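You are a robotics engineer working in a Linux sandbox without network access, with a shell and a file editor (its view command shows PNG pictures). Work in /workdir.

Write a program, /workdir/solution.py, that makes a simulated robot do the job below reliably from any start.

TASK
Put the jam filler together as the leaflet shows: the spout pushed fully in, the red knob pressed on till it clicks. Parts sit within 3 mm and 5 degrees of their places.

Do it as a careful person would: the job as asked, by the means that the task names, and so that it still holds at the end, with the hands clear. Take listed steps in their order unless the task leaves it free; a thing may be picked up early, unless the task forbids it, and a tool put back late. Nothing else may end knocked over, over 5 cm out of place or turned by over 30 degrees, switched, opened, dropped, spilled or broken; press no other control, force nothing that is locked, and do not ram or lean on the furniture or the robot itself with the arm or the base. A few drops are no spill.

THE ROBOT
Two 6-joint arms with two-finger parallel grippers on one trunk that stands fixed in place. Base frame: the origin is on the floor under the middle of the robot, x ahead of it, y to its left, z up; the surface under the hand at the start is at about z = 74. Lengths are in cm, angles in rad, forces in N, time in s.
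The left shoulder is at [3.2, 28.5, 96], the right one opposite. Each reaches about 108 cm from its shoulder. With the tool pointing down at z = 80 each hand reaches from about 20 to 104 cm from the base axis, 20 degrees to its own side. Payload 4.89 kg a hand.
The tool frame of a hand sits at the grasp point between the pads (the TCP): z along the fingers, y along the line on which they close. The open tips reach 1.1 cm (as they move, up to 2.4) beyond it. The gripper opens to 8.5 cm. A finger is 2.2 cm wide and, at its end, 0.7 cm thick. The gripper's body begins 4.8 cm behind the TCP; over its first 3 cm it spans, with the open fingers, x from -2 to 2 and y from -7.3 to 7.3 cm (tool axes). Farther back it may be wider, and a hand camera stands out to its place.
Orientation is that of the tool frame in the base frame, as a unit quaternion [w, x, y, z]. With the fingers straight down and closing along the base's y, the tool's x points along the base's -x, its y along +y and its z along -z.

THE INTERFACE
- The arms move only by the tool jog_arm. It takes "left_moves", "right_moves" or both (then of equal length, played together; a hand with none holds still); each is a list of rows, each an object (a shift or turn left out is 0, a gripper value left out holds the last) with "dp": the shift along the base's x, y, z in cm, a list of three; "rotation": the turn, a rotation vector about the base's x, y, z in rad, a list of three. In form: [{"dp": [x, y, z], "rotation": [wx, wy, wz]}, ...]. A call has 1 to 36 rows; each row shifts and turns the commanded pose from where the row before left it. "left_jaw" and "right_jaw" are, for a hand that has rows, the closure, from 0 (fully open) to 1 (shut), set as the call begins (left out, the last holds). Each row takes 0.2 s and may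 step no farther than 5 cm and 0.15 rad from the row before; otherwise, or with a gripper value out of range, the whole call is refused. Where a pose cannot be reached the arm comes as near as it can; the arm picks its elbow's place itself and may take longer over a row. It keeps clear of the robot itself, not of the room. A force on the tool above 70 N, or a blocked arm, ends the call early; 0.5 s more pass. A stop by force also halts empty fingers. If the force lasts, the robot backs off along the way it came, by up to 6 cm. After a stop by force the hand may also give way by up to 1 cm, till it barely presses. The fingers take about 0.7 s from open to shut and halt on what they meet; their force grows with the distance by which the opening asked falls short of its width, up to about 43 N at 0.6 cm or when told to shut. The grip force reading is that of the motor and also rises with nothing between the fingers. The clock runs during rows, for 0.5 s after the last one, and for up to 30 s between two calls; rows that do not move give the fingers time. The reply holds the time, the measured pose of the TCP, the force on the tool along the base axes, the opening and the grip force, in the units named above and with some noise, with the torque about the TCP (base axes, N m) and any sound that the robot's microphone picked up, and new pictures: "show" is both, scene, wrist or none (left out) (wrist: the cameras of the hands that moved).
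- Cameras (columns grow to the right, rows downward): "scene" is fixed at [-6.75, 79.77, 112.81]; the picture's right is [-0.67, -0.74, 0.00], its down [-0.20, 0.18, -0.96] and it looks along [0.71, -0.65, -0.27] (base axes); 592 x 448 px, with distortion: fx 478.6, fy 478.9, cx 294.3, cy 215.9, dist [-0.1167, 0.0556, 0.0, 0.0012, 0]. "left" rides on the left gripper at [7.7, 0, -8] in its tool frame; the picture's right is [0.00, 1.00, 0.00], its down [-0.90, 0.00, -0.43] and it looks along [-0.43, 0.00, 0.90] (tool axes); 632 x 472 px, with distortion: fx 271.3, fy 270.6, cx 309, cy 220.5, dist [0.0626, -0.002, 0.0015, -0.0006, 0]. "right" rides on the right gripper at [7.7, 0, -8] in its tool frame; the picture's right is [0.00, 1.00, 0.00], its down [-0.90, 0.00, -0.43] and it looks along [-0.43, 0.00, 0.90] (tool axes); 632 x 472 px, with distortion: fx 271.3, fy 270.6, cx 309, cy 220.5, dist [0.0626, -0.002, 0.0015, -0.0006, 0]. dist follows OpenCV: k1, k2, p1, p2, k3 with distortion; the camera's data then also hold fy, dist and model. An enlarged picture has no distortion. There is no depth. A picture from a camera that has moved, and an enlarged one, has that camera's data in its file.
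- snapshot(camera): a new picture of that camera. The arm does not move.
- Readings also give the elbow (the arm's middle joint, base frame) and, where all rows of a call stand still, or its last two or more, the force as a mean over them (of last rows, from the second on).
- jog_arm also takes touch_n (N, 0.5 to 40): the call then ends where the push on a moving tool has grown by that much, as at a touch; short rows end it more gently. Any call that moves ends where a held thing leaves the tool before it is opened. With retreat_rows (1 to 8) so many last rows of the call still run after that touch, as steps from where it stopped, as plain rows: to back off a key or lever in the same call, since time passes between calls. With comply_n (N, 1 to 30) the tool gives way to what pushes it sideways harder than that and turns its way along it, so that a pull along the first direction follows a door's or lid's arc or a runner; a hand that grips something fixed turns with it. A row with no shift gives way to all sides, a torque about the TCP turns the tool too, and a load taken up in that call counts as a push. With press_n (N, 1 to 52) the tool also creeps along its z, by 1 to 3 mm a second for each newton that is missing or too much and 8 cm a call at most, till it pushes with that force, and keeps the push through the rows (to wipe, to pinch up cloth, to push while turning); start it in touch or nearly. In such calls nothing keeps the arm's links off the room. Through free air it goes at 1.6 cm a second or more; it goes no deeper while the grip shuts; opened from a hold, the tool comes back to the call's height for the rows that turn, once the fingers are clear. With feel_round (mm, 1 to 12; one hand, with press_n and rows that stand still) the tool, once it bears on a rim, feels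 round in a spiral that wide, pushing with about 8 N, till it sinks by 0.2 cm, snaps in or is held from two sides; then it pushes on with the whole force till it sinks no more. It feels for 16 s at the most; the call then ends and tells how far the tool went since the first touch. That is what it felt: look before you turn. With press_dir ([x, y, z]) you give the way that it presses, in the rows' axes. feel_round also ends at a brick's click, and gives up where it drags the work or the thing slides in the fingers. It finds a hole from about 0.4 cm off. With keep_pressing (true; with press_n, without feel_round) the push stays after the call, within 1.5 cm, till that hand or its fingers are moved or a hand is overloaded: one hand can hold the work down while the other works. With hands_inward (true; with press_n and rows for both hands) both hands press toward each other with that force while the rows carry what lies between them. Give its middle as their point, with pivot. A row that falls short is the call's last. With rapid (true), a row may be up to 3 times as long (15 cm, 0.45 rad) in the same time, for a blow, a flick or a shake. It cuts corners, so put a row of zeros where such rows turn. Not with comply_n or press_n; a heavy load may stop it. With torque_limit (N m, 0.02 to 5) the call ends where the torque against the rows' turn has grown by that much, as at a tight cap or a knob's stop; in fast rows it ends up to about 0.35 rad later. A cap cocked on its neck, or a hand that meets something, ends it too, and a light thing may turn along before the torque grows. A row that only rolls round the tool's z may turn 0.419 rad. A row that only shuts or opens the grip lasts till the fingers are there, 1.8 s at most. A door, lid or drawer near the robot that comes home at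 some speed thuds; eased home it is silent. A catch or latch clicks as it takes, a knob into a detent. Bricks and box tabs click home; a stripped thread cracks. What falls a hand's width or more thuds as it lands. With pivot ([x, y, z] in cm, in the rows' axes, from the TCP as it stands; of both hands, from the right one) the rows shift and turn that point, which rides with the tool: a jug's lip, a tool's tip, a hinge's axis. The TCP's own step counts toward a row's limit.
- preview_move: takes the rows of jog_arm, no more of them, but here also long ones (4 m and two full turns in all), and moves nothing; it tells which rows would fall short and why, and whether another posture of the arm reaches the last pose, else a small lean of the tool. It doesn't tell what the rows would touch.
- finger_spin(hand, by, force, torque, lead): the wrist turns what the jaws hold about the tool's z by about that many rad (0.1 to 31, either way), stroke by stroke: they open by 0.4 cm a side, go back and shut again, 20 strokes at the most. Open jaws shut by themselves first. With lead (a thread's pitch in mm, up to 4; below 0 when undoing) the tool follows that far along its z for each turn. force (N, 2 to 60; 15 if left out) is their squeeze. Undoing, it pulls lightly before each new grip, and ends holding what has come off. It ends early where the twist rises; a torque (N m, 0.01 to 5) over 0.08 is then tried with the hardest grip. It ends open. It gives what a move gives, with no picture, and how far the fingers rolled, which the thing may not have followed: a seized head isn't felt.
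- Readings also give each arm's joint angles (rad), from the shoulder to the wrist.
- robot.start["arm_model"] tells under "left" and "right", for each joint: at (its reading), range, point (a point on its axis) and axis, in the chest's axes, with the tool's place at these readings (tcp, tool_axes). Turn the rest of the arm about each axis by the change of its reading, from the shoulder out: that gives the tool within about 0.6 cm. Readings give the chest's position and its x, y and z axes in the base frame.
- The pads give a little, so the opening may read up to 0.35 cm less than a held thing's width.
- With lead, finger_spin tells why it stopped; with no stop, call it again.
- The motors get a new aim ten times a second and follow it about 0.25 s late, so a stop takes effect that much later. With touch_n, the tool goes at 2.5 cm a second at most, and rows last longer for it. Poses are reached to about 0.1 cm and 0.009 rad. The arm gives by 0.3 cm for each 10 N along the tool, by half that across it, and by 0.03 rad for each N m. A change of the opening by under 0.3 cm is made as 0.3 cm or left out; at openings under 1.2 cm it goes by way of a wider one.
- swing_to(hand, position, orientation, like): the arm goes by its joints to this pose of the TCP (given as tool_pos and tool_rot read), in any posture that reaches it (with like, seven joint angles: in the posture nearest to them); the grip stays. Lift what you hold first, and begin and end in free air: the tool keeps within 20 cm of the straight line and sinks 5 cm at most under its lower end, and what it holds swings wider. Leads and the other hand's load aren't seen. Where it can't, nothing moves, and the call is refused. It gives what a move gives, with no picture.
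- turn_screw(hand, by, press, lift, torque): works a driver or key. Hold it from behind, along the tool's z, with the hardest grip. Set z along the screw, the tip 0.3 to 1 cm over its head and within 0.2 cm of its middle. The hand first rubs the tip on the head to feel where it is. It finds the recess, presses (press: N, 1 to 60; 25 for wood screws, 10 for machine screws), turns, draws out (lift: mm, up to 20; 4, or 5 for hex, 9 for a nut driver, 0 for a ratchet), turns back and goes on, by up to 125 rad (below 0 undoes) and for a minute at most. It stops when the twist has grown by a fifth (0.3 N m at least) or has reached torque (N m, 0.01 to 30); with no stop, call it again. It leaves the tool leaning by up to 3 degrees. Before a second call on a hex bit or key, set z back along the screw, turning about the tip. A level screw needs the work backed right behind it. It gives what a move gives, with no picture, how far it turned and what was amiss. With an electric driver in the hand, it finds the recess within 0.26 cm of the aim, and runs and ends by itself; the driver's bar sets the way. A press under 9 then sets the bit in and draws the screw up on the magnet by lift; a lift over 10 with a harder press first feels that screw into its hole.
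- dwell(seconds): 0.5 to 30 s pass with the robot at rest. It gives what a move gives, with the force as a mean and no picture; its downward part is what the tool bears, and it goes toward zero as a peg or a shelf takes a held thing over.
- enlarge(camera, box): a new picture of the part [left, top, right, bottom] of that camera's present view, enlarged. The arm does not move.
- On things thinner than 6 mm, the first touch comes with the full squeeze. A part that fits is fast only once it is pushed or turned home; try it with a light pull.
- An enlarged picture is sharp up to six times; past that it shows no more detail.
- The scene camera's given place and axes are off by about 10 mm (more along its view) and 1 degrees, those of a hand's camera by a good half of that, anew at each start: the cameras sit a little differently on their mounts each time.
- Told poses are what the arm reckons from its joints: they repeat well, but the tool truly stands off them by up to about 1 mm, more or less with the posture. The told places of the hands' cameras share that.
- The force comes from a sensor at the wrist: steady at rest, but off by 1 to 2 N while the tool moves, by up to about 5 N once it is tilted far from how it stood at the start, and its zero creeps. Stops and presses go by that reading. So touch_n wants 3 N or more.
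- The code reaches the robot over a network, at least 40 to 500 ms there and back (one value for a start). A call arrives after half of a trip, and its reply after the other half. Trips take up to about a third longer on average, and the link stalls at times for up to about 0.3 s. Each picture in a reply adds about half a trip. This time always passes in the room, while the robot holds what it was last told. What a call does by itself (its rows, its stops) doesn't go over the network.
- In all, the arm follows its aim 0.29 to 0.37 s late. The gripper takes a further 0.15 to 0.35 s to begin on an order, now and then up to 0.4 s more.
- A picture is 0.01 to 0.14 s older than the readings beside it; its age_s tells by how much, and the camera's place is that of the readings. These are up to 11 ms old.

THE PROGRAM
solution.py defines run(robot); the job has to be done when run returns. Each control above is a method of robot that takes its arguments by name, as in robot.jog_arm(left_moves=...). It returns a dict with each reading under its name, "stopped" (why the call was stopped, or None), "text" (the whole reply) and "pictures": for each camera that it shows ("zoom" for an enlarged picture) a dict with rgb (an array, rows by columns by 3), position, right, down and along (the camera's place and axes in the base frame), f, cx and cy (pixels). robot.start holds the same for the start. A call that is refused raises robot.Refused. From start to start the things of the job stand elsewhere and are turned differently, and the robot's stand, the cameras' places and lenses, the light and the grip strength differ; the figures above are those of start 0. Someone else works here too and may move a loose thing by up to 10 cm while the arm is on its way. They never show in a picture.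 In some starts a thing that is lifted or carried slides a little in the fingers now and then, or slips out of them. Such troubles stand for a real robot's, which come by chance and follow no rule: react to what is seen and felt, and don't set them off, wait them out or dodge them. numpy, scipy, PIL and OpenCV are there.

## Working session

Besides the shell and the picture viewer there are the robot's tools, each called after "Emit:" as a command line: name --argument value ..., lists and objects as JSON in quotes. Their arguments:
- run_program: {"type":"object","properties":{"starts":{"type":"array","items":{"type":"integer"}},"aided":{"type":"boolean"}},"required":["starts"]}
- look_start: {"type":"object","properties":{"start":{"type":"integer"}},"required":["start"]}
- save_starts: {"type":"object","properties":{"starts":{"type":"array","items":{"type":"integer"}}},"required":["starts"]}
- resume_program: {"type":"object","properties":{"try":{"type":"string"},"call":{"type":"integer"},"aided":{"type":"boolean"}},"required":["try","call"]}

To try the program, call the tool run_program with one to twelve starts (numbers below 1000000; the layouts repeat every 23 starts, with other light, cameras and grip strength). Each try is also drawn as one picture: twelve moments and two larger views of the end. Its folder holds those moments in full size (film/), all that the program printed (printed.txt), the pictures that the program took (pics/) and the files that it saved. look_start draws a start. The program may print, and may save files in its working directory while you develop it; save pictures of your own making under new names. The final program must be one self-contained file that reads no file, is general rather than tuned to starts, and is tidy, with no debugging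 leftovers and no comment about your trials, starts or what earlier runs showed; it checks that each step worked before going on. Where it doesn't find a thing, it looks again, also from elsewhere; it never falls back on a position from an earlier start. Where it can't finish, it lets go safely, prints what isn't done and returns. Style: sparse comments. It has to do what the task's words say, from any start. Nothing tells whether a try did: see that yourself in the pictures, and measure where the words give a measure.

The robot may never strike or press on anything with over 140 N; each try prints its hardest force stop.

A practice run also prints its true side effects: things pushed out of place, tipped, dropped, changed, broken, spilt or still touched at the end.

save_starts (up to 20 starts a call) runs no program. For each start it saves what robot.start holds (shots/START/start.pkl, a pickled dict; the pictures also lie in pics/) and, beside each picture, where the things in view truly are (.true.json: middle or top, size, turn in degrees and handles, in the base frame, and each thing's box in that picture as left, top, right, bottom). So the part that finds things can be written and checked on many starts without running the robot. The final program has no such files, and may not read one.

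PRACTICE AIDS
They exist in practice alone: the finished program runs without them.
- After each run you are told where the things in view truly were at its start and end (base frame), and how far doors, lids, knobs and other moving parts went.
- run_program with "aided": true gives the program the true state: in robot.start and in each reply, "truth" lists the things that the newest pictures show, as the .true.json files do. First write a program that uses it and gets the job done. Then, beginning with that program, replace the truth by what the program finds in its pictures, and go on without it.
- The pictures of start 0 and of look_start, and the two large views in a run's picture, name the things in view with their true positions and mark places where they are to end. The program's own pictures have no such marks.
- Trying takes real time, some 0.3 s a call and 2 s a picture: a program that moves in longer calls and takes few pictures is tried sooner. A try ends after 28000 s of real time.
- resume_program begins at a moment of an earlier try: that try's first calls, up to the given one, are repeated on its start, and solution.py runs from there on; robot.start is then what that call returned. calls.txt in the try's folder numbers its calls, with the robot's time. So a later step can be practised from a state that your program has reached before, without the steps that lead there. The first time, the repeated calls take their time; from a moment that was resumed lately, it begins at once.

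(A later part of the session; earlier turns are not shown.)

```bash
cd /workdir; cat dev/p1_*.py dev/p2_*.py dev/p3_*.py
```

```text
import functools
import itertools

import cv2
import numpy as np
from scipy.optimize import least_squares
from scipy.spatial.transform import Rotation

X, Y, Z = np.eye(3)
RNG = np.random.default_rng(0)


# ---------------------------------------------------------------- geometry

def vec(*values):
    return np.array(values, float)


def unit(v):
    return v / np.maximum(np.linalg.norm(v, axis=-1, keepdims=True), 1e-9)


def length(v):
    return np.linalg.norm(v, axis=-1)


def rotation(w):
    return Rotation.from_rotvec(w).as_matrix()


def turn(axis, degrees):
    return rotation(np.radians(degrees) * axis)


def rotvec(R):
    return Rotation.from_matrix(R).as_rotvec()


def angle(a, b):
    return np.degrees(np.arccos(np.clip(unit(a) @ unit(b), -1, 1)))


def frame(position=(0, 0, 0), R=np.eye(3)):
    T = np.eye(4)
    T[:3, :3], T[:3, 3] = R, position
    return T


def bases(z, x):
    """Rotations whose z is as given and whose x is as near as can be."""
    z = unit(z)
    y = unit(np.cross(z, x))
    return np.stack([np.cross(y, z), y, z], -1)


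def along(position, axis):
    return frame(position, bases(axis, X if abs(unit(axis)[2]) > 0.94 else Z))


def inverse(T):
    return frame(-T[:3, :3].T @ T[:3, 3], T[:3, :3].T)


def apply(T, points):
    return np.asarray(points, float) @ T[:3, :3].T + T[:3, 3]


def carry(frames, points):
    """The points as placed by each of several frames."""
    return points @ frames[:, :3, :3].transpose(0, 2, 1) + frames[:, None, :3, 3]


def shifted(T, d):
    T = np.array(T)
    T[..., :3, 3] += d
    return T


def nudged(T, d, centre):
    """T shifted by d[:3] and turned by d[3:] about centre."""
    R = rotation(d[3:])
    return frame(centre + d[:3] + R @ (T[:3, 3] - centre), R @ T[:3, :3])


def difference(T, T0):
    return np.r_[T[:3, 3] - T0[:3, 3], rotvec(T[:3, :3] @ T0[:3, :3].T)]


def motion(A, B):
    """The least motion that takes A's origin and z axis to B's."""
    R = turn(unit(np.cross(A[:3, 2], B[:3, 2])), angle(A[:3, 2], B[:3, 2]))
    return frame(B[:3, 3] - R @ A[:3, 3], R)


def line_points(a, b, step):
    n = max(1, int(round(length(b - a) / step)))
    return a + np.outer((np.arange(n) + 0.5) / n, b - a), np.tile(unit(b - a), (n, 1))


class Lathe:
    """A solid of revolution about z; its (radius, height) outline runs up the outside."""
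    CELL, RIM = 0.02, 1.5

    def __init__(self, outline, crease=20):
        self.outline = p = np.array(outline, float)
        self.side = np.roll(p, -1, 0) - p
        self.normal = unit(self.side[:, ::-1] * (1, -1))
        self.real = p[:, 0] + np.roll(p[:, 0], -1) > 0
        self.sharp = (self.normal * np.roll(self.normal, 1, 0)).sum(1) < np.cos(np.radians(crease))
        self.low = vec(0, p[:, 1].min() - self.RIM)
        self.high = p.max(0) + self.RIM
        self.centre = vec(0, 0, (p[:, 1].min() + p[:, 1].max()) / 2)
        self.half = vec(p[:, 0].max(), p[:, 0].max(), np.ptp(p[:, 1]) / 2)
        self.radius = np.hypot(p[:, 0], p[:, 1] - self.centre[2]).max()

    def table(self):
        r, h = np.meshgrid(*(np.arange(a, b + 2 * self.CELL, self.CELL)
                             for a, b in zip(self.low, self.high)), indexing="ij")
        r = r + 1e-6
        near, inside = np.full(r.shape, np.inf), np.zeros(r.shape, bool)
        for (r0, h0), (dr, dh) in zip(self.outline[self.real], self.side[self.real]):
            t = np.clip(((r - r0) * dr + (h - h0) * dh) / (dr * dr + dh * dh), 0, 1)
            near = np.minimum(near, np.hypot(r - r0 - t * dr, h - h0 - t * dh))
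            if dh:
                inside ^= ((h0 > h) != (h0 + dh > h)) & (r < r0 + (h - h0) * dr / dh)
        return np.where(inside, -near, near).astype(np.float32)

    def distance(self, p):
        r, h = np.hypot(p[..., 0], p[..., 1]), p[..., 2]
        rc, hc = np.minimum(r, self.high[0]), np.clip(h, self.low[1], self.high[1])
        i, j = (rc / self.CELL + 0.5).astype(int), ((hc - self.low[1]) / self.CELL + 0.5).astype(int)
        return self.table[i, j] + np.hypot(r - rc, h - hc)

    def edges(self, eye, step):
        """Points and tangents of the creases and the outline, as seen from eye."""
        found = []
        rho, phi = np.hypot(eye[0], eye[1]) + 1e-9, np.arctan2(eye[1], eye[0])
        for i, (r, h) in enumerate(self.outline):
            if r > 0:
                n = max(10, int(2 * np.pi * r / step))
                a = (np.arange(n) + 0.37 * i) * 2 * np.pi / n
                if not self.sharp[i]:
                    sight = np.column_stack([rho * np.cos(a - phi) - r, np.full(n, eye[2] - h)])
                    a = a[(sight @ self.normal[i]) * (sight @ self.normal[i - 1]) < 0]
                c, s = np.cos(a), np.sin(a)
                found.append((np.column_stack([r * c, r * s, h + 0 * a]), np.column_stack([-s, c, 0 * a])))
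            (nr, nh), (dr, dh) = self.normal[i], self.side[i]
            if self.real[i] and nr > 0.05:
                k = (nr * r - nh * (eye[2] - h)) / (nr * rho)
                for a in (phi + np.arccos(k), phi - np.arccos(k)) if abs(k) < 1 else ():
                    out = vec(np.cos(a), np.sin(a), 0)
                    found.append(line_points(out * r + Z * h, out * (r + dr) + Z * (h + dh), step))
        return [np.vstack(part) for part in zip(*found)]

    def surface(self, step):
        rings = np.vstack([np.vstack([p, line_points(p, p + s, step)[0]]) if length(s) > step else p
                           for p, s in zip(self.outline[self.real], self.side[self.real])])
        points = []
        for r, h in rings:
            a = np.linspace(0, 2 * np.pi, max(1, int(2 * np.pi * r / step + 0.9)), endpoint=False)
            points.append(np.column_stack([r * np.cos(a), r * np.sin(a), h + 0 * a]))
        return np.vstack(points)


class Block:
    """A box between two corners; its drawn edges stop short of the rounded corners."""

    def __init__(self, low, high, corner=0.0):
        self.low, self.high, self.corner = vec(*low), vec(*high), corner
        self.centre, self.half = (self.low + self.high) / 2, (self.high - self.low) / 2
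        self.radius = length(self.half)

    def distance(self, p):
        q = np.abs(p - self.centre) - self.half
        return length(np.maximum(q, 0)) + np.minimum(q.max(-1), 0)

    def grid(self, step, inset=0.0):
        reach = np.maximum(self.half - inset, 0)
        axes = [np.linspace(-r, r, 1 + int(np.ceil(2 * r / step - 0.1))) for r in reach]
        return self.centre + np.array(list(itertools.product(*axes)))

    def edges(self, eye, step):
        found = []
        for k, u, v in itertools.product(range(2 if self.corner else 3), (-1, 1), (-1, 1)):
            middle = self.centre + np.roll((0, u, v), k) * self.half
            reach = np.eye(3)[k] * (self.half[k] - self.corner)
            found.append(line_points(middle - reach, middle + reach, 2 * step))
        return [np.vstack(part) for part in zip(*found)]


class Beads:
    """A chain of spheres."""

    def __init__(self, centres, radii):
        self.centres, self.radii = centres, radii
        self.centre = centres.mean(0)
        self.radius = (length(centres - self.centre) + radii).max()

    def distance(self, p):
        return (length(p[..., None, :] - self.centres) - self.radii).min(-1)


class Body:
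    """Shapes at fixed places in one frame."""

    def __init__(self, *shapes):
        self.shapes = [s if isinstance(s, tuple) else (s, np.eye(4)) for s in shapes]
        self.into = [inverse(T) for _, T in self.shapes]
        self.centre = apply(self.shapes[0][1], self.shapes[0][0].centre)
        self.radius = max(length(apply(T, s.centre) - self.centre) + s.radius for s, T in self.shapes)

    def distance(self, p):
        return np.min([s.distance(apply(T, p)) for (s, _), T in zip(self.shapes, self.into)], 0)

    def edges(self, eye, step):
        found = []
        for (shape, T), into in zip(self.shapes, self.into):
            points, tangents = shape.edges(apply(into, eye), step)
            found.append((apply(T, points), tangents @ T[:3, :3].T))
        return [np.vstack(part) for part in zip(*found)]


def hidden(shape, points, eye, depth=0.025):
    """Which sight lines from the points to the eye pass through the shape."""
    ray = unit(eye - points)
    middle = ((shape.centre - points) * ray).sum(1)
    half = np.sqrt(np.maximum(shape.radius ** 2 - ((shape.centre - points) ** 2).sum(1) + middle ** 2, 0))
    t, end = np.maximum(middle - half, 0.06), np.minimum(middle + half, length(eye - points) - 1)
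    blocked = np.zeros(len(points), bool)
    live = np.flatnonzero(t < end)
    while len(live):
        ahead = t[live, None] + np.arange(4) * 0.08
        d = shape.distance(points[live, None] + ahead[..., None] * ray[live, None])
        blocked[live] = d.min(1) < -depth
        t[live] = ahead[:, -1] + np.maximum(0.7 * d[:, -1], 0.1)
        live = live[~blocked[live] & (t[live] < end[live])]
    return blocked


class Coil:
    """A helical wire along z whose ends are closed."""

    def __init__(self, radius, wire, height, turns, dead):
        self.r, self.wire, self.turns, self.dead = radius, wire, turns, dead
        self.rise = height - 2 * wire
        self.centre, self.radius = vec(0, 0, height / 2), np.hypot(radius + wire, height / 2)
        self.spacing = 2.6 * self.radius

    def height(self, turns):
        return self.wire + self.rise * np.clip((turns - self.dead) / (self.turns - 2 * self.dead), 0, 1)

    def distance(self, p):
        turns = np.arctan2(p[..., 1], p[..., 0])[..., None] / (2 * np.pi) + np.arange(int(self.turns) + 2)
        gap = np.abs(p[..., 2:] - self.height(turns)) + 9 * ((turns < 0) | (turns > self.turns))
        return np.hypot(np.hypot(p[..., 0], p[..., 1]) - self.r, gap.min(-1)) - self.wire

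    def edges(self, eye, step):
        turns = np.arange(0, self.turns, step / (2 * np.pi * self.r))
        a = 2 * np.pi * turns
        line = np.column_stack([self.r * np.cos(a), self.r * np.sin(a), self.height(turns)])
        ahead = np.column_stack([self.r * np.cos(a + 0.01), self.r * np.sin(a + 0.01),
                                 self.height(turns + 0.005 / np.pi)])
        tangents = unit(ahead - line)
        side = self.wire * unit(np.cross(tangents, eye - line))
        return np.vstack([line + side, line - side]), np.vstack([tangents, tangents])


# ---------------------------------------------------------------- pictures and edge fitting

def in_sight(points, eye, blinds, depth=0.025):
    seen = np.ones(len(points), bool)
    for shape, T in blinds:
        into = inverse(T)
        seen[seen] = ~hidden(shape, apply(into, points[seen]), apply(into, eye), depth)
    return seen


class View:
    """An enlarged picture, its camera and the things that may block its sight."""

    def __init__(self, picture, mount=np.eye(4), blinds=()):
        self.rgb = np.ascontiguousarray(picture["rgb"])
        self.f, self.c = picture["f"], vec(picture["cx"], picture["cy"])
        self.told = self.camera(picture)
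        self.size = vec(*self.rgb.shape[1::-1])
        self.blinds, self.screens = list(blinds), []
        self.slack = (0.08, 0.08, 0.25)
        self.remount(mount)
        smooth = cv2.GaussianBlur(self.rgb.astype(np.float32), (0, 0), 0.9)
        gx, gy = (cv2.Scharr(smooth, -1, *d, scale=1 / 32) for d in ((1, 0), (0, 1)))
        self.tensor = np.dstack([(a * b).sum(2) for a, b in ((gx, gx), (gx, gy), (gy, gy))])
        self.grain = max(1.0, np.sqrt(np.percentile(self.tensor[..., 0] + self.tensor[..., 2], 40)))

    @staticmethod
    def camera(picture):
        axes = np.column_stack([picture["right"], picture["down"], picture["along"]])
        return frame(picture["position"], rotation(rotvec(axes)))

    def remount(self, mount):
        self.T = self.told @ mount
        self.eye, self.R = self.T[:3, 3], self.T[:3, :3]

    def slide(self, d):
        self.T, self.slack = shifted(self.T, d), (0.03, 0.03, 0.25)
        self.eye, self.blinds = self.T[:3, 3], [(shape, shifted(T, d)) for shape, T in self.blinds]

    def project(self, points):
        q = (points - self.eye) @ self.R
        return q[..., :2] / np.maximum(q[..., 2:], 1e-3) * self.f + self.c

    def ray(self, pixels):
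        q = (np.asarray(pixels, float) - self.c) / self.f
        return unit(np.concatenate([q, np.ones_like(q[..., :1])], -1) @ self.R.T)

    def on_level(self, pixels, z):
        ray = self.ray(pixels)
        return self.eye + ray * (z - self.eye[2]) / np.minimum(ray[..., 2:], -1e-3)

    def scale(self, point):
        """Pixels per cm at a point."""
        return self.f / max((point - self.eye) @ self.R[:, 2], 1.0)

    def sees(self, points, margin=3):
        uv = self.project(points)
        ok = ((uv > margin) & (uv < self.size - margin - 1)).all(1)
        ok[ok] = in_sight(points[ok], self.eye, self.blinds + self.screens)
        return ok

    def outline(self, shape, T, step):
        """The visible edge points of a shape, their pixels, and their normals in the picture."""
        eye = apply(inverse(T), self.eye)
        points, tangents = shape.edges(eye, step)
        keep = ~hidden(shape, points, eye)
        points, tangents = apply(T, points[keep]), tangents[keep] @ T[:3, :3].T
        keep = self.sees(points) & (np.abs((unit(points - self.eye) * tangents).sum(1)) < 0.97)
        points, tangents = points[keep], tangents[keep]
        uv = self.project(points)
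        return points, uv, unit(self.project(points + 0.01 * tangents) - uv)[:, ::-1] * (1, -1)

    def sample(self, image, uv):
        return cv2.remap(image, uv.astype(np.float32), None, cv2.INTER_LINEAR)

    def busy(self):
        """How clearly each pixel lies on an edge, from 0 to 1."""
        excess = np.maximum(np.sqrt(self.tensor[..., 0] + self.tensor[..., 2]) / self.grain - 1.8, 0)
        return excess / (excess + 2)

    def directions(self, blur):
        """The edges' normals as double-angle vectors, blurred."""
        xx, xy, yy = np.moveaxis(self.tensor, 2, 0)
        field = np.dstack([xx - yy, 2 * xy]) * (self.busy / (xx + yy + 1e-6))[..., None]
        return cv2.GaussianBlur(field, (0, 0), blur) * np.hypot(blur, 2)

    def crossings(self, uv, normals, reach):
        """Strength and exact offset of the picture's edges along each normal, for each pixel."""
        offsets = np.arange(-reach - 1, reach + 2)
        J = self.sample(self.tensor, uv[:, None] + offsets[:, None] * normals[:, None])
        nx, ny = normals[:, :1], normals[:, 1:]
        energy = np.maximum(J[..., 0] * nx * nx + 2 * J[..., 1] * nx * ny + J[..., 2] * ny * ny, 0)
        aligned = np.clip((energy / (J[..., 0] + J[..., 2] + 1e-6) - 0.72) / 0.18, 0, 1)[:, 1:-1]
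        m = np.sqrt(energy) / self.grain
        a, b, c = m[:, :-2], m[:, 1:-1], m[:, 2:]
        excess = np.maximum(b - 1.2, 0)
        strength = ((b >= a) & (b > c)) * aligned * excess / (excess + 1.0)
        return strength, offsets[1:-1] + np.clip(0.5 * (a - c) / np.minimum(a - 2 * b + c, -1e-6), -0.5, 0.5)

    def slopes(self, points, normals, centre):
        """Pixels that each point moves along its normal for a shift, and a turn about centre."""
        q = (points - self.eye) @ self.R
        n = normals * self.f / q[:, 2:]
        g = np.column_stack([n, -(n * q[:, :2]).sum(1) / q[:, 2]]) @ self.R.T
        return np.hstack([g, np.cross(points - centre, g)])


class Camera:
    """A camera on a carrier; mount is how it truly sits, as against what the robot tells."""

    def __init__(self, robot, name, carrier):
        picture = robot.start["pictures"][name]
        self.robot, self.name = robot, name
        self.lens, self.mount = inverse(carrier) @ View.camera(picture), np.eye(4)
        self.focal, self.middle = picture["f"], vec(picture["cx"], picture["cy"])
        self.size = vec(*picture["rgb"].shape[1::-1])

    def picture(self, carrier, blinds, point=None, radius=None):
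        """An enlarged picture round a point, or the whole view."""
        half, centre = self.size / 2, self.size / 2
        if point is not None:
            q = apply(inverse(carrier @ self.lens @ self.mount), point)
            q[2] = max(q[2], 3.0)
            half = self.size * np.clip(self.focal * radius * length(q) / q[2] ** 2 / self.size[1], 1 / 12, 0.5)
            centre = np.clip(self.middle + self.focal * q[:2] / q[2], half, self.size - half)
        box = [int(round(v)) for v in (*(centre - half), *(centre + half))]
        return View(self.robot.enlarge(camera=self.name, box=box)["pictures"]["zoom"], self.mount, blinds)


def widen(strength, sigma):
    out = strength.copy()
    for k in range(1, min(int(2.3 * sigma) + 1, strength.shape[1])):
        w = np.exp(-0.5 * (k / sigma) ** 2)
        np.maximum(out[:, k:], w * strength[:, :-k], out=out[:, k:])
        np.maximum(out[:, :-k], w * strength[:, k:], out=out[:, :-k])
    return out


def shares(uv, cell):
    """Weights by which edges that fall together in the picture count only once."""
    return 1 / np.maximum(1 - ((uv[:, None] - uv) ** 2).sum(2) / cell ** 2, 0).sum(1)


class Fit:
    """The pose near T at which a shape's edges best meet those of the views.

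    The columns of freedom are the shifts and turns (about the shape's centre) that may be
    expected. With slack, each view may also be off a little on its own. The score is the
    share of the edges that are met, beyond chance.
    """

    def __init__(self, shape, T, views, freedom, points=260, slack=False):
        self.shape, self.T, self.views = shape, T, views
        self.step = getattr(shape, "spacing", shape.radius) * 26 / points
        owners = np.repeat(np.arange(len(views) * slack), 3)
        self.freedom = np.hstack([freedom, np.zeros((6, len(owners)))])
        owners = np.r_[np.full(freedom.shape[1], -1), owners]
        self.moved, self.slips = np.zeros(len(owners)), np.zeros((len(views), 3, len(owners)))
        for i, view in enumerate(views if slack else ()):
            self.slips[i][:, owners == i] = along(view.eye, self.centre - view.eye)[:3, :3] * view.slack
        for scale in (1.0, 0.3):
            self.search(np.where(owners < 0, scale, 0.4), range(len(views)))
        for i in range(len(views) * slack):
            self.search(1.5 * (owners == i), [i])
        for sigma in (1.6, 1.0):
            self.polish(sigma)

    @property
    def centre(self):
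        return apply(self.T, self.shape.centre)

    def move(self, d):
        self.T = nudged(self.T, self.freedom @ d, self.centre)
        self.moved += d

    def measure(self, scales, which):
        """How each visible edge point moves with the pose, and which edges of the pictures lie across it."""
        traces, slopes = [], []
        for view, slip in ((self.views[i], self.slips[i]) for i in which):
            points, uv, normals = view.outline(self.shape, shifted(self.T, slip @ self.moved), self.step)
            if len(points) >= 8:
                J = view.slopes(points, normals, self.centre)
                slopes.append(J @ self.freedom + J[:, :3] @ slip)
                traces.append((view, uv, normals))
        if not traces:
            return None
        J = np.vstack(slopes)
        spread = length(J * scales)
        reach = int(np.clip(2.5 * spread.max(), 9, 90))
        strength, offset = zip(*(view.crossings(uv, normals, reach) for view, uv, normals in traces))
        weights = [shares(uv, 1.3 * self.step * view.scale(self.centre)) for view, uv, _ in traces]
        return J, np.vstack(strength), np.vstack(offset), spread.mean(), weights

    def search(self, scales, which):
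        data = self.measure(scales, which)
        if data is None:
            return
        J, strength, _, spread, weights = data
        J, weights = J.astype(np.float32), np.concatenate(weights, dtype=np.float32)
        rows, width = np.arange(len(J)) * strength.shape[1], strength.shape[1]
        cloud = RNG.normal(size=(700, J.shape[1])) * scales
        cloud[0] = 0
        for stage in range(6):
            sigma = max(1.1, 0.22 * spread * 0.62 ** stage)
            table = widen(strength, sigma)
            table -= 0.7 * cv2.blur(table, (2 * int(4 * sigma) + 1, 1))
            table[:, [0, -1]] = 0
            index = np.clip((cloud.astype(np.float32) @ J.T + width / 2).astype(np.int32), 0, width - 1)
            merit = table.ravel()[index + rows] @ weights / weights.sum() - 0.002 * ((cloud + self.moved) ** 2).sum(1)
            best = cloud[np.argsort(-merit)[:30]]
            stir = (best[RNG.integers(30, size=320)] - best[RNG.integers(30, size=320)]) * 0.45
            stir += RNG.normal(size=stir.shape) * 0.12 * scales * 0.62 ** stage
            cloud = np.vstack([best, best[RNG.integers(30, size=320) ** 2 // 30] + stir])
        self.move(best[0])

    def polish(self, sigma):
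        data = self.measure(0, range(len(self.views)))
        if data is None:
            self.score, self.scores, self.count = 0.0, [], 0
            return
        J, strength, offset, _, weights = data
        d = np.zeros(len(self.moved))
        for _ in range(8):
            miss = offset - (J @ d)[:, None]
            pull = strength * np.exp(-0.5 * (miss / sigma) ** 2)
            pick = np.arange(len(J)), pull.argmax(1)
            w = pull[pick]
            H = J.T @ (J * w[:, None]) + np.eye(len(d))
            d += np.linalg.solve(H, J.T @ (w * miss[pick]) - self.moved - d)
        self.move(d)
        chance = widen(strength, sigma).mean(1)
        met = (w - chance) / (1 - chance)
        self.score, self.count = np.average(met, weights=np.concatenate(weights)), len(met)
        parts = np.split(met, np.cumsum([len(some) for some in weights])[:-1])
        self.scores = [np.average(part, weights=some) for part, some in zip(parts, weights)]


def freedom(shift, tilt=0.0, spin=0.0, axis=Z):
    """Expected shifts (cm, along the base axes), tilt of an axis and spin about it (degrees)."""
    B = np.zeros((6, 6))
    B[:3, :3] = np.diag(np.broadcast_to(shift, 3))
    B[3:, 3:] = along((0, 0, 0), axis)[:3, :3] * np.radians([tilt, tilt, spin])
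    return B[:, B.any(0)]


# ---------------------------------------------------------------- the things of the job

def cylinder(radius, low, high):
    return Lathe([(0, low), (radius, low), (radius, high), (0, high)])


# Parts have z along their axis, from the end that is fitted first; the ball has its middle at 0.
SHAPES = {
    "ball": Lathe([(0.8 * np.sin(a) * (a < 3.1), -0.8 * np.cos(a)) for a in np.linspace(0, np.pi, 19)]),
    "spring": Lathe([(0.85, 0), (1.05, 0), (1.05, 3.2), (0.85, 3.2)]),
    "plunger": Lathe([(0, 0), (0.9, 0), (1.03, 0.15), (1.03, 2), (0.6, 2), (0.6, 11.4), (0.4, 11.4),
                      (0.4, 12.48), (0.28, 12.6), (0, 12.6)]),
    "hopper": Lathe([(1.65, 0), (2.06, 0), (2.06, 1.8), (5.12, 5.5), (5.12, 8), (4.84, 8), (4.84, 5.5),
                     (1.65, 1.75)]),
    "cover": Lathe([(0.65, 0), (4.6, 0), (4.6, 0.7), (5.3, 0.7), (5.3, 1), (1.3, 1), (1.3, 2.7), (1.2, 2.8),
                    (0.65, 2.8)]),
    "knob": Lathe([(0.55, 0), (1.09, 0), (1.52, 0.6), (1.8, 1.12), (1.8, 2.1), (1.6, 2.53), (0.82, 3.1),
                   (0, 3.1), (0, 1.3), (0.42, 1.3), (0.42, 0.13)], crease=44),
    "spout": Lathe([(0, 0), (0.45, 0), (0.6, 0.17), (0.6, 1.8), (1.05, 1.8), (1.15, 1.9), (1.15, 3.9),
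                    (1.05, 4), (0.42, 4), (0.42, 7.9), (0.3, 8.4), (0, 8.4)]),
}
O_RING = cylinder(1.04, 0.83, 1.16)
PISTON = Body(Lathe([(0, 0), (0.9, 0), (1.03, 0.15), (1.03, 2), (0, 2)]), O_RING)
LOOKS = {**SHAPES, "spring": Coil(0.925, 0.083, 3.2, 7, 0.85), "plunger": Body(SHAPES["plunger"], O_RING)}
RESTS = {"ball": (0,), "spring": (0, 90), "plunger": (93, 0), "hopper": (0, 61, 38, 180), "cover": (0, 160),
         "knob": (0, 137, 90, 180), "spout": (90, 75, 100)}
# Where each part shows its colour: the plunger at its piston, the spout at its brass collar.
MARKS = {**{name: shape.centre for name, shape in SHAPES.items()}, "plunger": 1.0 * Z, "spout": 2.9 * Z}
SKINS = {name: shape.surface(0.25 + shape.radius / 8) for name, shape in SHAPES.items()}

# The pump's and the board's frames lie on the board's top, on the pump's axis; the port faces -x.
PORT = along((0, 0, 4.7), -X)
BARREL = Body(
    Lathe([(0, 1.5), (2.9, 1.5), (2.9, 1.88), (2.6, 2.2), (2.6, 6.8), (2.4, 7), (1.6, 7), (1.6, 8.45),
           (1.45, 8.6), (1.25, 8.6), (1.1, 8.45), (1.1, 3.6), (0, 3.6)]),
    (Lathe([(0, 2), (1.2, 2), (1.2, 4.67), (0.8, 4.67), (0.62, 4.48), (0.62, 2.7), (0, 2.7)]), PORT))
PLATE = Block((-8.5, -7.5, 0.3), (5.5, 7.5, 1.45), 0.4)
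PUMP = Body(*BARREL.shapes, PLATE)
BOARD = Body(
    Block((-17, -26, -1.2), (8, 26, 0), 1.0),
    (cylinder(1.5, 0, 1.3), frame((1, -18, 0))),
    (cylinder(0.75, 0, 1.3), frame((-11.5, 20, 0))),
    (cylinder(0.9, 0, 1.2), frame((-12, 13, 0))),
    (Lathe([(1.2, 0), (1.9, 0), (1.9, 2.2), (1.2, 2.2)]), frame((3, 12, 0))),
    Block((-14.75, 3.95, 0), (-12.25, 4.85, 2.15)),
    Block((-14.7, -1.45, 0), (-12.3, -0.55, 2.15)))
HOLDERS = {"ball": frame((-12, 13, 1.8)), "plunger": frame((3, 12, 0)), "spout": along((-13.5, 5.3, 2), -Y)}
SEATS = {"ball": frame(3.6 * Z), "spring": frame(3.6 * Z), "plunger": frame(6.8 * Z), "hopper": frame(7 * Z),
         "cover": frame(14.3 * Z), "knob": frame(18.2 * Z), "spout": PORT @ frame(2.9 * Z)}
# Measured back from each seat: where a part meets what is already there, and where it may be let go.
ENTRIES = {"ball": (6.2,), "spring": (5,), "plunger": (1.8,), "hopper": (12.4, 1.6), "cover": (5.1,), "knob": (1.2,),
           "spout": (1.8,)}
RELEASES = {"ball": (5.7, 6.0, 6.3), "spring": (3.8, 4.1, 4.4), "plunger": (0,), "hopper": (0, 0.4, 0.8), "cover": (0,),
            "knob": (0.15,), "spout": (0,)}
STAND = Body(*PUMP.shapes, *BOARD.shapes)
SURFACE = 74.0
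TABLE = Block((-21, -44, -40), (90, 110, -1.2))
TRAYS = Block((18.3, -47, -2), (60, 4.5, 3.4))
SURROUNDS = Body(TABLE, TRAYS, Block((23, 4.5, -2), (60, 110, 7)), Block((-150, -80, -80), (90, -54.5, 150)))
UNSEEN = Block((-21, -44, 0), (22, 40, 13))
LEAFLET = Body((Block((0, -21, 0), (0.3, 21, 30.4)), frame((-9.65, 0, 0.3), turn(Y, 30.5))),
               Block((-9.65, -21, 0), (9.65, 21, 0.3)))
LEAFLET_SOLID = Body(*LEAFLET.shapes, Block((-3, -16, 0), (9.6, 16, 11)), Block((1, -16, 11), (6.5, 16, 20)))


def clearance(obstacles, points, radii=0.0, enough=3.0):
    """The least gap between the obstacles and each row of spheres, up to enough."""
    flat = points.reshape(-1, 3)
    radii = np.broadcast_to(radii, points.shape[:-1]).ravel()
    gap = np.full(len(flat), enough)
    low, high = flat - radii[:, None] - enough, flat + radii[:, None] + enough
    for body, T in obstacles:
        for shape, place in getattr(body, "shapes", [(body, np.eye(4))]):
            place = T @ place
            centre, half = apply(place, shape.centre), np.abs(place[:3, :3]) @ shape.half
            near = np.flatnonzero(low[:, 2] < centre[2] + half[2])
            near = near[((low[near] < centre + half) & (high[near] > centre - half)).all(1)]
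            if len(near):
                gap[near] = np.minimum(gap[near], shape.distance(apply(inverse(place), flat[near])) - radii[near])
    return gap.reshape(points.shape[:-1]).min(-1)


class Room:
    """Where everything was last seen."""

    def __init__(self):
        self.board = self.pump = self.leaflet = None
        self.parts = {}
        self.surveyed = False

    def obstacles(self, skip=()):
        known = [(SURROUNDS, self.board), (BOARD, self.board), (PUMP, self.pump), (LEAFLET_SOLID, self.leaflet)]
        if not self.surveyed:
            known.append((UNSEEN, self.board))
        known += [(SHAPES[name], T) for name, T in self.parts.items() if name not in skip]
        return [(shape, T) for shape, T in known if T is not None]

    def blinds(self, skip=()):
        known = [(BOARD, self.board), (PUMP, self.pump), (LEAFLET, self.leaflet)]
        known += [(SHAPES[name], T) for name, T in self.parts.items() if name not in skip and name != "spring"]
        return [(shape, T) for shape, T in known if T is not None and not (shape is PUMP and "pump" in skip)]

    def way_out(self, name, T):
        """The straight move that frees a part from where it is."""
        seat = self.pump @ SEATS[name]
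        off = inverse(seat) @ T
        if length(off[:2, 3]) < 1.5 and -1 < off[2, 3] < 14 and off[2, 2] > 0.9:
            return seat[:3, 2] * max(ENTRIES[name][0] + 1.5 - off[2, 3], 2)
        lifts = np.outer((1.5, 2.5, 3.5, 5), Z)
        return lifts[clearance(self.obstacles((name,)), apply(T, SKINS[name]) + lifts[:, None], enough=1.0).argmax()]
```

```bash
cd /workdir; cat dev/p4_*.py dev/p5_*.py
```

```text
# ---------------------------------------------------------------- the robot's shape and joints

DOWN = np.diag([-1.0, 1, -1])
WIDE = 8.52
CAMERA = frame((8.2, 0, -9.6), turn(Y, -25.4))
HAND_CENTRES = np.array([(0, 0, -0.5), (0, 3.5, -4), (0, -3.5, -4), (0, 3, -8.5), (0, -3, -8.5), (8.2, 0, -9.6),
                         (-4, 0, -10), (0, 0, -13), (0, 0, -17)])
HAND_RADII = vec(3.2, 4, 4, 4.3, 4.3, 2.8, 3, 4.3, 4.3)


def fingertip(opening):
    """How far the fingertips reach beyond the TCP."""
    return np.sqrt(5.75 ** 2 - (opening / 2 - 0.56) ** 2) - 3.3


def closure(opening):
    return float(np.clip(1 - opening / WIDE, 0, 1))


def link(a, b, thickness, width):
    a, b = vec(0, *a), vec(0, *b)
    z = unit(b - a)
    box = Block((-width / 2, -thickness / 2, -0.4), (width / 2, thickness / 2, length(b - a) + 0.4))
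    return box, frame(a, np.column_stack([X, np.cross(z, X), z]))


@functools.lru_cache(None)
def gripper(opening):
    """The gripper's body in the tool frame, and spheres that fill it."""
    y, tip = opening / 2, fingertip(opening)
    swing = 0.7 - np.arcsin((y - 0.56) / 5.75)
    knee = (3.06 + 3.21 * np.cos(swing - 0.19), -8.35 + 3.21 * np.sin(swing - 0.19))
    pad = Block((-1.1, y, tip - 3.85), (1.1, y + 0.72, tip))
    finger = [(Block((-0.75, y + 0.7, tip - 3.9), (0.75, y + 1.42, tip - 0.6)), np.eye(4)),
              link((y + 0.9, tip - 4.3), (y + 2.77, tip - 5.1), 1.4, 2.8),
              link((y + 0.76, tip - 4.6), (1.32, -7.75), 1.3, 3.9),
              link((y + 2.77, tip - 5.1), knee, 1.3, 2.0)]
    other = frame(R=turn(Z, 180))
    boxes = finger + [(box, other @ T) for box, T in finger] + [
        (Block((-1.7, -2.0, -8), (1.7, 2.0, -5)), np.eye(4)),
        (Block((-2, -4.2, -10.8), (2, 4.2, -6.8)), np.eye(4)),
        (Block((-5.7, -1.5, -12.2), (-3.2, 1.5, -8.2)), np.eye(4)),
        (Block((-1.5, -1.6, -1.5), (1.5, 1.6, 1.5)), CAMERA)]
    spheres = [(pad.grid(0.72), 0.0), (apply(other, pad.grid(0.72)), 0.0), (vec(5.5, 0, -11.4)[None], 1.7),
               (np.outer(np.arange(-13, -21, -2.5), Z), 4.9)]
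    for box, T in boxes:
        r = box.half.min()
        spheres.append((apply(T, box.grid(1.5 * r, 0.8 * r)), 1.15 * r + 0.25))
    body = Body((pad, np.eye(4)), (pad, other), *boxes[:-1])
    return body, np.vstack([p for p, _ in spheres]), np.concatenate([np.full(len(p), r) for p, r in spheres])


class Arm:
    """Kinematics with the elbow up and the wrist unflipped; the left arm mirrors the right."""
    UPPER, FORE, ASIDE, WRIST, TOOL = 42.5, 39.2, 13.35, 10.0, 24.2
    LOW = vec(-1.0, -1.0, 0.22, -1.0, 0.2, -2.95)
    HIGH = vec(1.6, 1.8, 2.7, 4.6, 2.8, 2.95)
    LEVER = vec(85, 85, 55, 28, 25, 9)
    RADII = np.r_[np.full(7, 7.0), np.full(9, 6.2), np.full(7, 4.8)]

    def __init__(self, side, start):
        self.mirror = vec(1, -1, 1) if side == "left" else vec(1, 1, 1)
        self.base = np.add(start["chest position"], start["arm_model"][side]["point"][0])

    def joints(self, T):
        """The joint angles for each tool pose, and whether they are in range."""
        x, z = T[:, :3, 0] * self.mirror, T[:, :3, 2] * self.mirror
        centre = (T[:, :3, 3] - self.base) * self.mirror - self.TOOL * z
        pan = np.arctan2(centre[:, 1], centre[:, 0]) - np.arcsin(np.minimum(self.ASIDE / length(centre[:, :2]), 1))
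        ahead = np.column_stack([np.cos(pan), np.sin(pan), 0 * pan])
        bend = np.arccos(np.clip((z * np.cross(Z, ahead)).sum(1), -1, 1))
        pitch = np.arctan2((z * ahead).sum(1), -z[:, 2])
        u = -np.cos(pitch)[:, None] * ahead - np.sin(pitch)[:, None] * Z
        wrist = centre + self.WRIST * u
        r, h = (wrist * ahead).sum(1), wrist[:, 2]
        cosine = (r * r + h * h - self.UPPER ** 2 - self.FORE ** 2) / (2 * self.UPPER * self.FORE)
        elbow = np.arccos(np.clip(cosine, -1, 1))
        lift = np.arctan2(r, h) - np.arctan2(self.FORE * np.sin(elbow), self.UPPER + self.FORE * np.cos(elbow))
        roll = np.arctan2((x * np.cross(z, u)).sum(1), (x * u).sum(1))
        q = np.column_stack([pan, lift, elbow, lift + elbow + pitch, bend, roll])
        return q, ((q > self.LOW) & (q < self.HIGH)).all(1)

    @classmethod
    def strain(cls, q):
        """A price for postures near the ends of the joints' ranges."""
        return (np.clip(1 - np.minimum(q - cls.LOW, cls.HIGH - q) / 0.35, 0, 1) ** 2).sum(-1)

    def place(self, q):
        """The tool poses for rows of joint angles, and the centres of spheres along the links."""
        pan, lift, elbow, nod, bend, roll = q.T[:, :, None]
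        ahead = np.cos(pan) * X + np.sin(pan) * Y
        aside = np.cross(Z, ahead)
        pitch = nod - lift - elbow
        knee = self.UPPER * (np.sin(lift) * ahead + np.cos(lift) * Z)
        wrist = knee + self.FORE * (np.sin(lift + elbow) * ahead + np.cos(lift + elbow) * Z)
        u = -np.cos(pitch) * ahead - np.sin(pitch) * Z
        z = np.cos(bend) * aside + np.sin(bend) * (np.sin(pitch) * ahead - np.cos(pitch) * Z)
        x = np.cos(roll) * u + np.sin(roll) * np.cross(z, u)
        corner = wrist + self.ASIDE * aside
        T = np.tile(np.eye(4), (len(q), 1, 1))
        T[:, :3, 0], T[:, :3, 2] = x * self.mirror, z * self.mirror
        T[:, :3, 1] = np.cross(T[:, :3, 2], T[:, :3, 0])
        T[:, :3, 3] = (corner - self.WRIST * u + self.TOOL * z) * self.mirror + self.base
        links = [knee * k + 13.8 * aside for k in (0.4, 0.6, 0.8, 1)] + [knee + k * aside for k in (-1, 6, 16)]
        links += [knee + (wrist - knee) * k + 0.7 * aside for k in np.linspace(0.15, 1.03, 9)]
        links += [wrist + 4.5 * aside, wrist + 9 * aside, corner + 2 * u, corner - 2 * u, corner - 6 * u]
        links += [corner - self.WRIST * u + k * z for k in (-2, 2)]
        return T, np.stack(links, 1) * self.mirror + self.base


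# ---------------------------------------------------------------- moving and looking

RUN_UP = 3.0
RELEASE_SPARE = 1.2


class Trouble(Exception):
    """A step did not go as it should."""


class PumpMoved(Trouble):
    """The pump is not where it was last seen."""


class Missing(Exception):
    """A thing can't be found."""


class Hand:
    def __init__(self, robot, side, room):
        self.robot, self.side, self.room = robot, side, room
        self.arm, self.heard_click = Arm(side, robot.start), False
        self.read(robot.start)
        self.aim = self.pose
        self.camera = Camera(robot, side, self.pose)
        self.other = self.facing = None
        self.berth = 1.0
        self.load = self.hold = self.width = None

    def read(self, reply):
        w, x, y, z = reply[self.side + "_tool_rot"]
        self.pose = frame(reply[self.side + "_tool_pos"], Rotation.from_quat([x, y, z, w]).as_matrix())
        self.opening = reply[self.side + "_opening"]
        self.heard_click |= any(line.startswith("heard") and ("snap" in line or "click" in line)
                                for line in reply["text"].splitlines())
        self.reply = reply

    def send(self, poses, pace, still=0, **options):
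        rows, origin, self.facing = [], self.aim, None
        for T in poses:
            d = difference(T, self.aim)
            n = int(max(length(d[:3]) / pace, length(d[3:]) / (0.035 * pace))) + 1
            rows += [{"dp": (d[:3] / n).tolist(), "rotation": (d[3:] / n).tolist()}] * n
            self.aim = T
        rows += [{}] * still
        for part in np.array_split(np.arange(len(rows)), (len(rows) + 35) // 36):
            self.read(self.robot.jog_arm(**{self.side + "_moves": [rows[i] for i in part]}, **options))
            stopped = "leant" if "leant on" in self.reply["text"] else self.reply["stopped"]
            if stopped:
                break
        # The rows build on the commanded pose, which the robot does not tell; aim is kept in step with it.
        error = difference(self.pose, self.aim)
        if stopped and "row's line" in stopped:
            way = difference(self.aim, origin)
            share = (self.pose - origin)[:3, 3] @ way[:3] / max(way[:3] @ way[:3], 1e-9)
            self.aim = nudged(origin, share * way, origin[:3, 3])
        elif not stopped and length(error[:3]) < 0.13 and length(error[3:]) < 0.012:
            self.aim = nudged(self.aim, 0.4 * error, self.aim[:3, 3])
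        elif stopped or "touch_n" not in options:
            self.aim = self.pose
        return stopped

    def jog(self, poses=(), width=None, pace=4.0, **options):
        """Go through the poses in straight rows; gives the reason for an early stop, if any."""
        if width is not None:
            options[self.side + "_jaw"] = closure(width)
        stopped = self.send(poses, pace, **options)
        if stopped and "left the tool" in stopped:
            self.send((), pace, still=3)
        if self.load and self.opening < 0.45 * self.width:
            name, T, self.load = self.load, self.pose @ self.hold, None
            self.room.parts[name] = shifted(T, Z * (self.room.board[2, 3] - apply(T, SKINS[name])[:, 2].min()))
            mishap = f"the {name} slipped out of the fingers"
        elif stopped == "leant":
            self.berth += 1
            mishap = f"the {self.side} arm touched something"
        else:
            return stopped
        self.send([shifted(self.aim, 4 * Z - 2 * self.aim[:3, 2])], 1.0, touch_n=8)
        raise Trouble(mishap)

    def reach(self, poses, **options):
        """Go through free air, and insist on arriving."""
        goal = poses[-1]
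        for _ in range(2):
            stopped = self.jog(poses, **options)
            miss = length(difference(self.pose, goal) * np.repeat((1, 12), 3))
            if not stopped and miss < 0.4:
                return
            if stopped or miss > 2:
                break
            poses, options = [goal], {"pace": 1.0}
        raise Trouble(f"the {self.side} arm did not arrive ({stopped})")

    def bringing(self, target):
        """The tool pose that puts the load at target, its spin aside."""
        T = self.pose @ self.hold
        return (frame(target[:3, 3] - T[:3, 3]) if self.load == "ball" else motion(T, target)) @ self.pose

    def let_go(self):
        """Open a little and draw the fingers back."""
        self.load = None
        self.jog(width=self.width + RELEASE_SPARE, still=2)
        self.jog([shifted(self.aim, -RELEASE_SPARE * RUN_UP * self.aim[:3, 2])], pace=1.0, touch_n=8)

    def spheres(self):
        links = self.arm.place(self.arm.joints(self.pose[None])[0])[1][0]
        return np.vstack([links, apply(self.pose, HAND_CENTRES)]), np.r_[Arm.RADII, HAND_RADII]

    def gaps(self, T, opening=None, skip=(), alone=False, anyhow=False):
        """The room left round the arm at each tool pose; below 0 where it would touch or can't go.

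        With alone, its load and the other arm are left out; with anyhow, the joints' ranges.
        """
        q, ok = self.arm.joints(T)
        ok |= anyhow
        gap = np.where(ok, 3.0, -9.0)
        if not ok.any():
            return gap
        T, obstacles = T[ok], self.room.obstacles(skip)
        links, hand = self.arm.place(q[ok])[1], carry(T, HAND_CENTRES)
        folded = length(hand[:, :, None] - links[:, None, 9:17]) - HAND_RADII[:, None] - 5.5
        g = np.minimum(clearance(obstacles, links, Arm.RADII + self.berth), 4 * folded.min((1, 2)))
        if not alone:
            theirs, radii = self.other.spheres()
            apart = length(np.hstack([links, hand])[:, :, None] - theirs) - radii[:, None] - radii - 2.5
            g = np.minimum(g, apart.min((1, 2)))
        _, points, radii = gripper(round(self.opening if opening is None else opening, 1))
        close = (g > -0.5) & (clearance(obstacles, hand, HAND_RADII, 2.0) < 2.0)
        if close.any():
            g[close] = np.minimum(g[close], clearance(obstacles, carry(T[close], points), radii))
        if self.load and not alone:
            g = np.minimum(g, clearance(obstacles, carry(T @ self.hold, SKINS[self.load])))
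        gap[ok] = g
        return gap

    def way_into_range(self):
        """A short clear leg that brings the joints into their ranges, if they have left them."""
        if self.arm.joints(self.aim[None])[1][0]:
            return []
        least = min(self.gaps(self.aim[None], anyhow=True)[0], 0.5) - 0.1
        moves = RNG.normal(size=(400, 6)) * RNG.uniform(0.5, 5, (400, 1)) * np.repeat((1, 0.04), 3)
        ends = np.array([nudged(self.aim, d, self.aim[:3, 3]) for d in moves])
        gaps = self.gaps(ends)
        for i in np.argsort(Arm.strain(self.arm.joints(ends)[0]) - gaps + 0.1 * length(moves)):
            T = np.array([nudged(self.aim, share * moves[i], self.aim[:3, 3]) for share in np.linspace(0, 1, 17)])
            if gaps[i] > least and (self.gaps(T, anyhow=True) > least).all():
                return [T]
        return []

    def route(self, goal, tries=600):
        """The legs of a clear path, or None. Trees of stops grow from both ends until they meet."""
        first = self.way_into_range()
        ends = np.array([first[0][-1] if first else self.aim, goal])
        margins, postures = self.gaps(ends), self.arm.joints(ends)[0]
        if margins[1] < 0:
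            return None

        def leg(a, b):
            """The tool runs straight and turns as the joints would; near the ends less room will do."""
            qa, qb = self.arm.joints(np.array([a, b]))[0]
            share = np.linspace(0, 1, int(length((qb - qa) * Arm.LEVER) / 2) + 2)[:, None]
            T = self.arm.place(qa + share * (qb - qa))[0]
            T[:, :3, 3] = a[:3, 3] + share * (b - a)[:3, 3]
            q = self.arm.joints(T)[0]
            gain = length((q[:, None] - postures) * Arm.LEVER) * (0.04 + 0.15 * np.maximum(-margins, 0))
            needed = np.minimum((margins - 0.1 + gain).min(1), 1.3)
            clear = np.abs(np.diff(q, axis=0)).max() < 0.35 and all(
                (self.gaps(T[some]) >= needed[some]).all() for some in (slice(None, None, -5), slice(1, None)))
            return [T] if clear else []

        def near(T, size):
            ways = (-T[:3, 2], Z, (Z - X + RNG.normal(size=3)) / 2, RNG.normal(size=3) / 2)
            kind = RNG.integers(len(ways))
            if kind == 3:
                q = self.arm.joints(T[None])[0] + RNG.normal(size=6) * size * (0, 0, 0, 0.03, 0.03, 0.06)
                T = frame(T[:3, 3], self.arm.place(q)[0][0, :3, :3])
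            return shifted(T, size * ways[kind])

        def shortened(legs):
            for j in range(len(legs) - 1, 0, -1):
                direct = leg(legs[0][0], legs[j][-1])
                if direct:
                    return direct + shortened(legs[j + 1:])
            return legs and legs[:1] + shortened(legs[1:])

        path, trees = leg(*ends), [[(T, [])] for T in ends]
        for k in range(0 if path else tries):
            mine, theirs = trees[k % 2], trees[1 - k % 2]
            T, trail = mine[int(len(mine) * RNG.random() ** 2)]
            stop = near(T, RNG.uniform(1, min(8 + k / 3, 20)))
            step = self.arm.joints(stop[None])[1][0] and stop[2, 3] < SURFACE + 50 and leg(T, stop)
            if step:
                mine.append((stop, trail + step))
                for T, rest in (theirs[0], min(theirs, key=lambda node: np.abs(node[0] - stop).sum()), theirs[-1]):
                    link = leg(stop, T)
                    if link:
                        there, back = (trail + step + link, rest)[::-1 if k % 2 else 1]
                        return first + shortened(there + [poses[::-1] for poses in back[::-1]])
        return first + path if path else None

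    def travel(self, goal, legs=None):
        legs = legs or self.route(goal)
        if not legs:
            raise Trouble(f"no clear way for the {self.side} arm")
        pace, stops = 3.0 if self.load else 4.2, [self.aim]
        for poses in legs:
            for T, after in zip(poses[1:], poses[2:]):
                d = difference(after, stops[-1])
                if max(length(d[:3]), length(d[3:]) / 0.035) > pace:
                    stops.append(T)
            stops += [poses[-1]] * 2
        self.reach(stops[1:], pace=pace)

    def park(self):
        home = frame(self.arm.base + self.arm.mirror * (34, 10, 12), DOWN)
        if length(difference(self.pose, home)) > 1:
            self.travel(home)

    def blinds(self):
        """The gripper, and the arm behind it."""
        centres, radii = self.spheres()
        behind = apply(inverse(self.pose), centres)[:, 2] < -9
        behind[:len(Arm.RADII)] = True
        return [(gripper(round(self.opening, 1))[0], self.pose), (Beads(centres[behind], radii[behind]), np.eye(4))]

    def picture(self, point=None, radius=None):
        return self.camera.picture(self.pose, self.blinds()[:1] + self.other.blinds(), point, radius)

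    def face(self, point, distance, sight, scatter=0.4, spot=None, heading=None, marks=None, skip=(), most=np.inf,
             unlike=()):
        """Bring the camera to where it sees the point, about along sight and at that spot of its picture.

        At most that share of the marks may be hidden, and the sight must differ from that of the unlike views.
        """
        n = 700
        sights = unit(unit(sight) + RNG.normal(size=(n, 3)) * RNG.random((n, 1)) * scatter)
        spots = RNG.uniform((-0.4, -0.5), (0.4, 0.05), (n, 2)) if spot is None else np.tile(spot, (n, 1))
        cameras = np.tile(np.eye(4), (n, 1, 1))
        cameras[:, :3, 3] = eyes = point - distance * sights
        cameras[:, :3, :3] = (bases(sights, RNG.normal(size=(n, 3)))
                              @ bases(np.column_stack([spots, np.ones(n)]), X).transpose(0, 2, 1))
        T = cameras @ inverse(self.camera.lens @ self.camera.mount)
        q, ok = self.arm.joints(T)
        for view in unlike:
            ok &= angle(sights, point - view.eye) > 28
        price = length((q - self.arm.joints(self.pose[None])[0]) * Arm.LEVER) / 50 + Arm.strain(q)
        price += np.where(ok, length(sights - unit(sight)) * 2 / scatter, np.inf)
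        if heading is not None:
            price += 3 * length(cameras[:, :3, 0] - heading)
        best = np.argsort(price)[:min(300, ok.sum())]
        best = best[self.gaps(T[best]) > 1.5][:20]
        marks, blinds = point[None] if marks is None else marks, self.room.blinds(skip) + self.other.blinds()
        unseen = {i: 1 - in_sight(marks, eyes[i], blinds, 0.08).mean() for i in best}
        for i in sorted(best, key=lambda i: price[i] + 8 * unseen[i])[:4]:
            legs = unseen[i] < most and self.route(T[i], 100)
            if legs:
                self.travel(T[i], legs)
                self.facing = point
                return True
        return False
```

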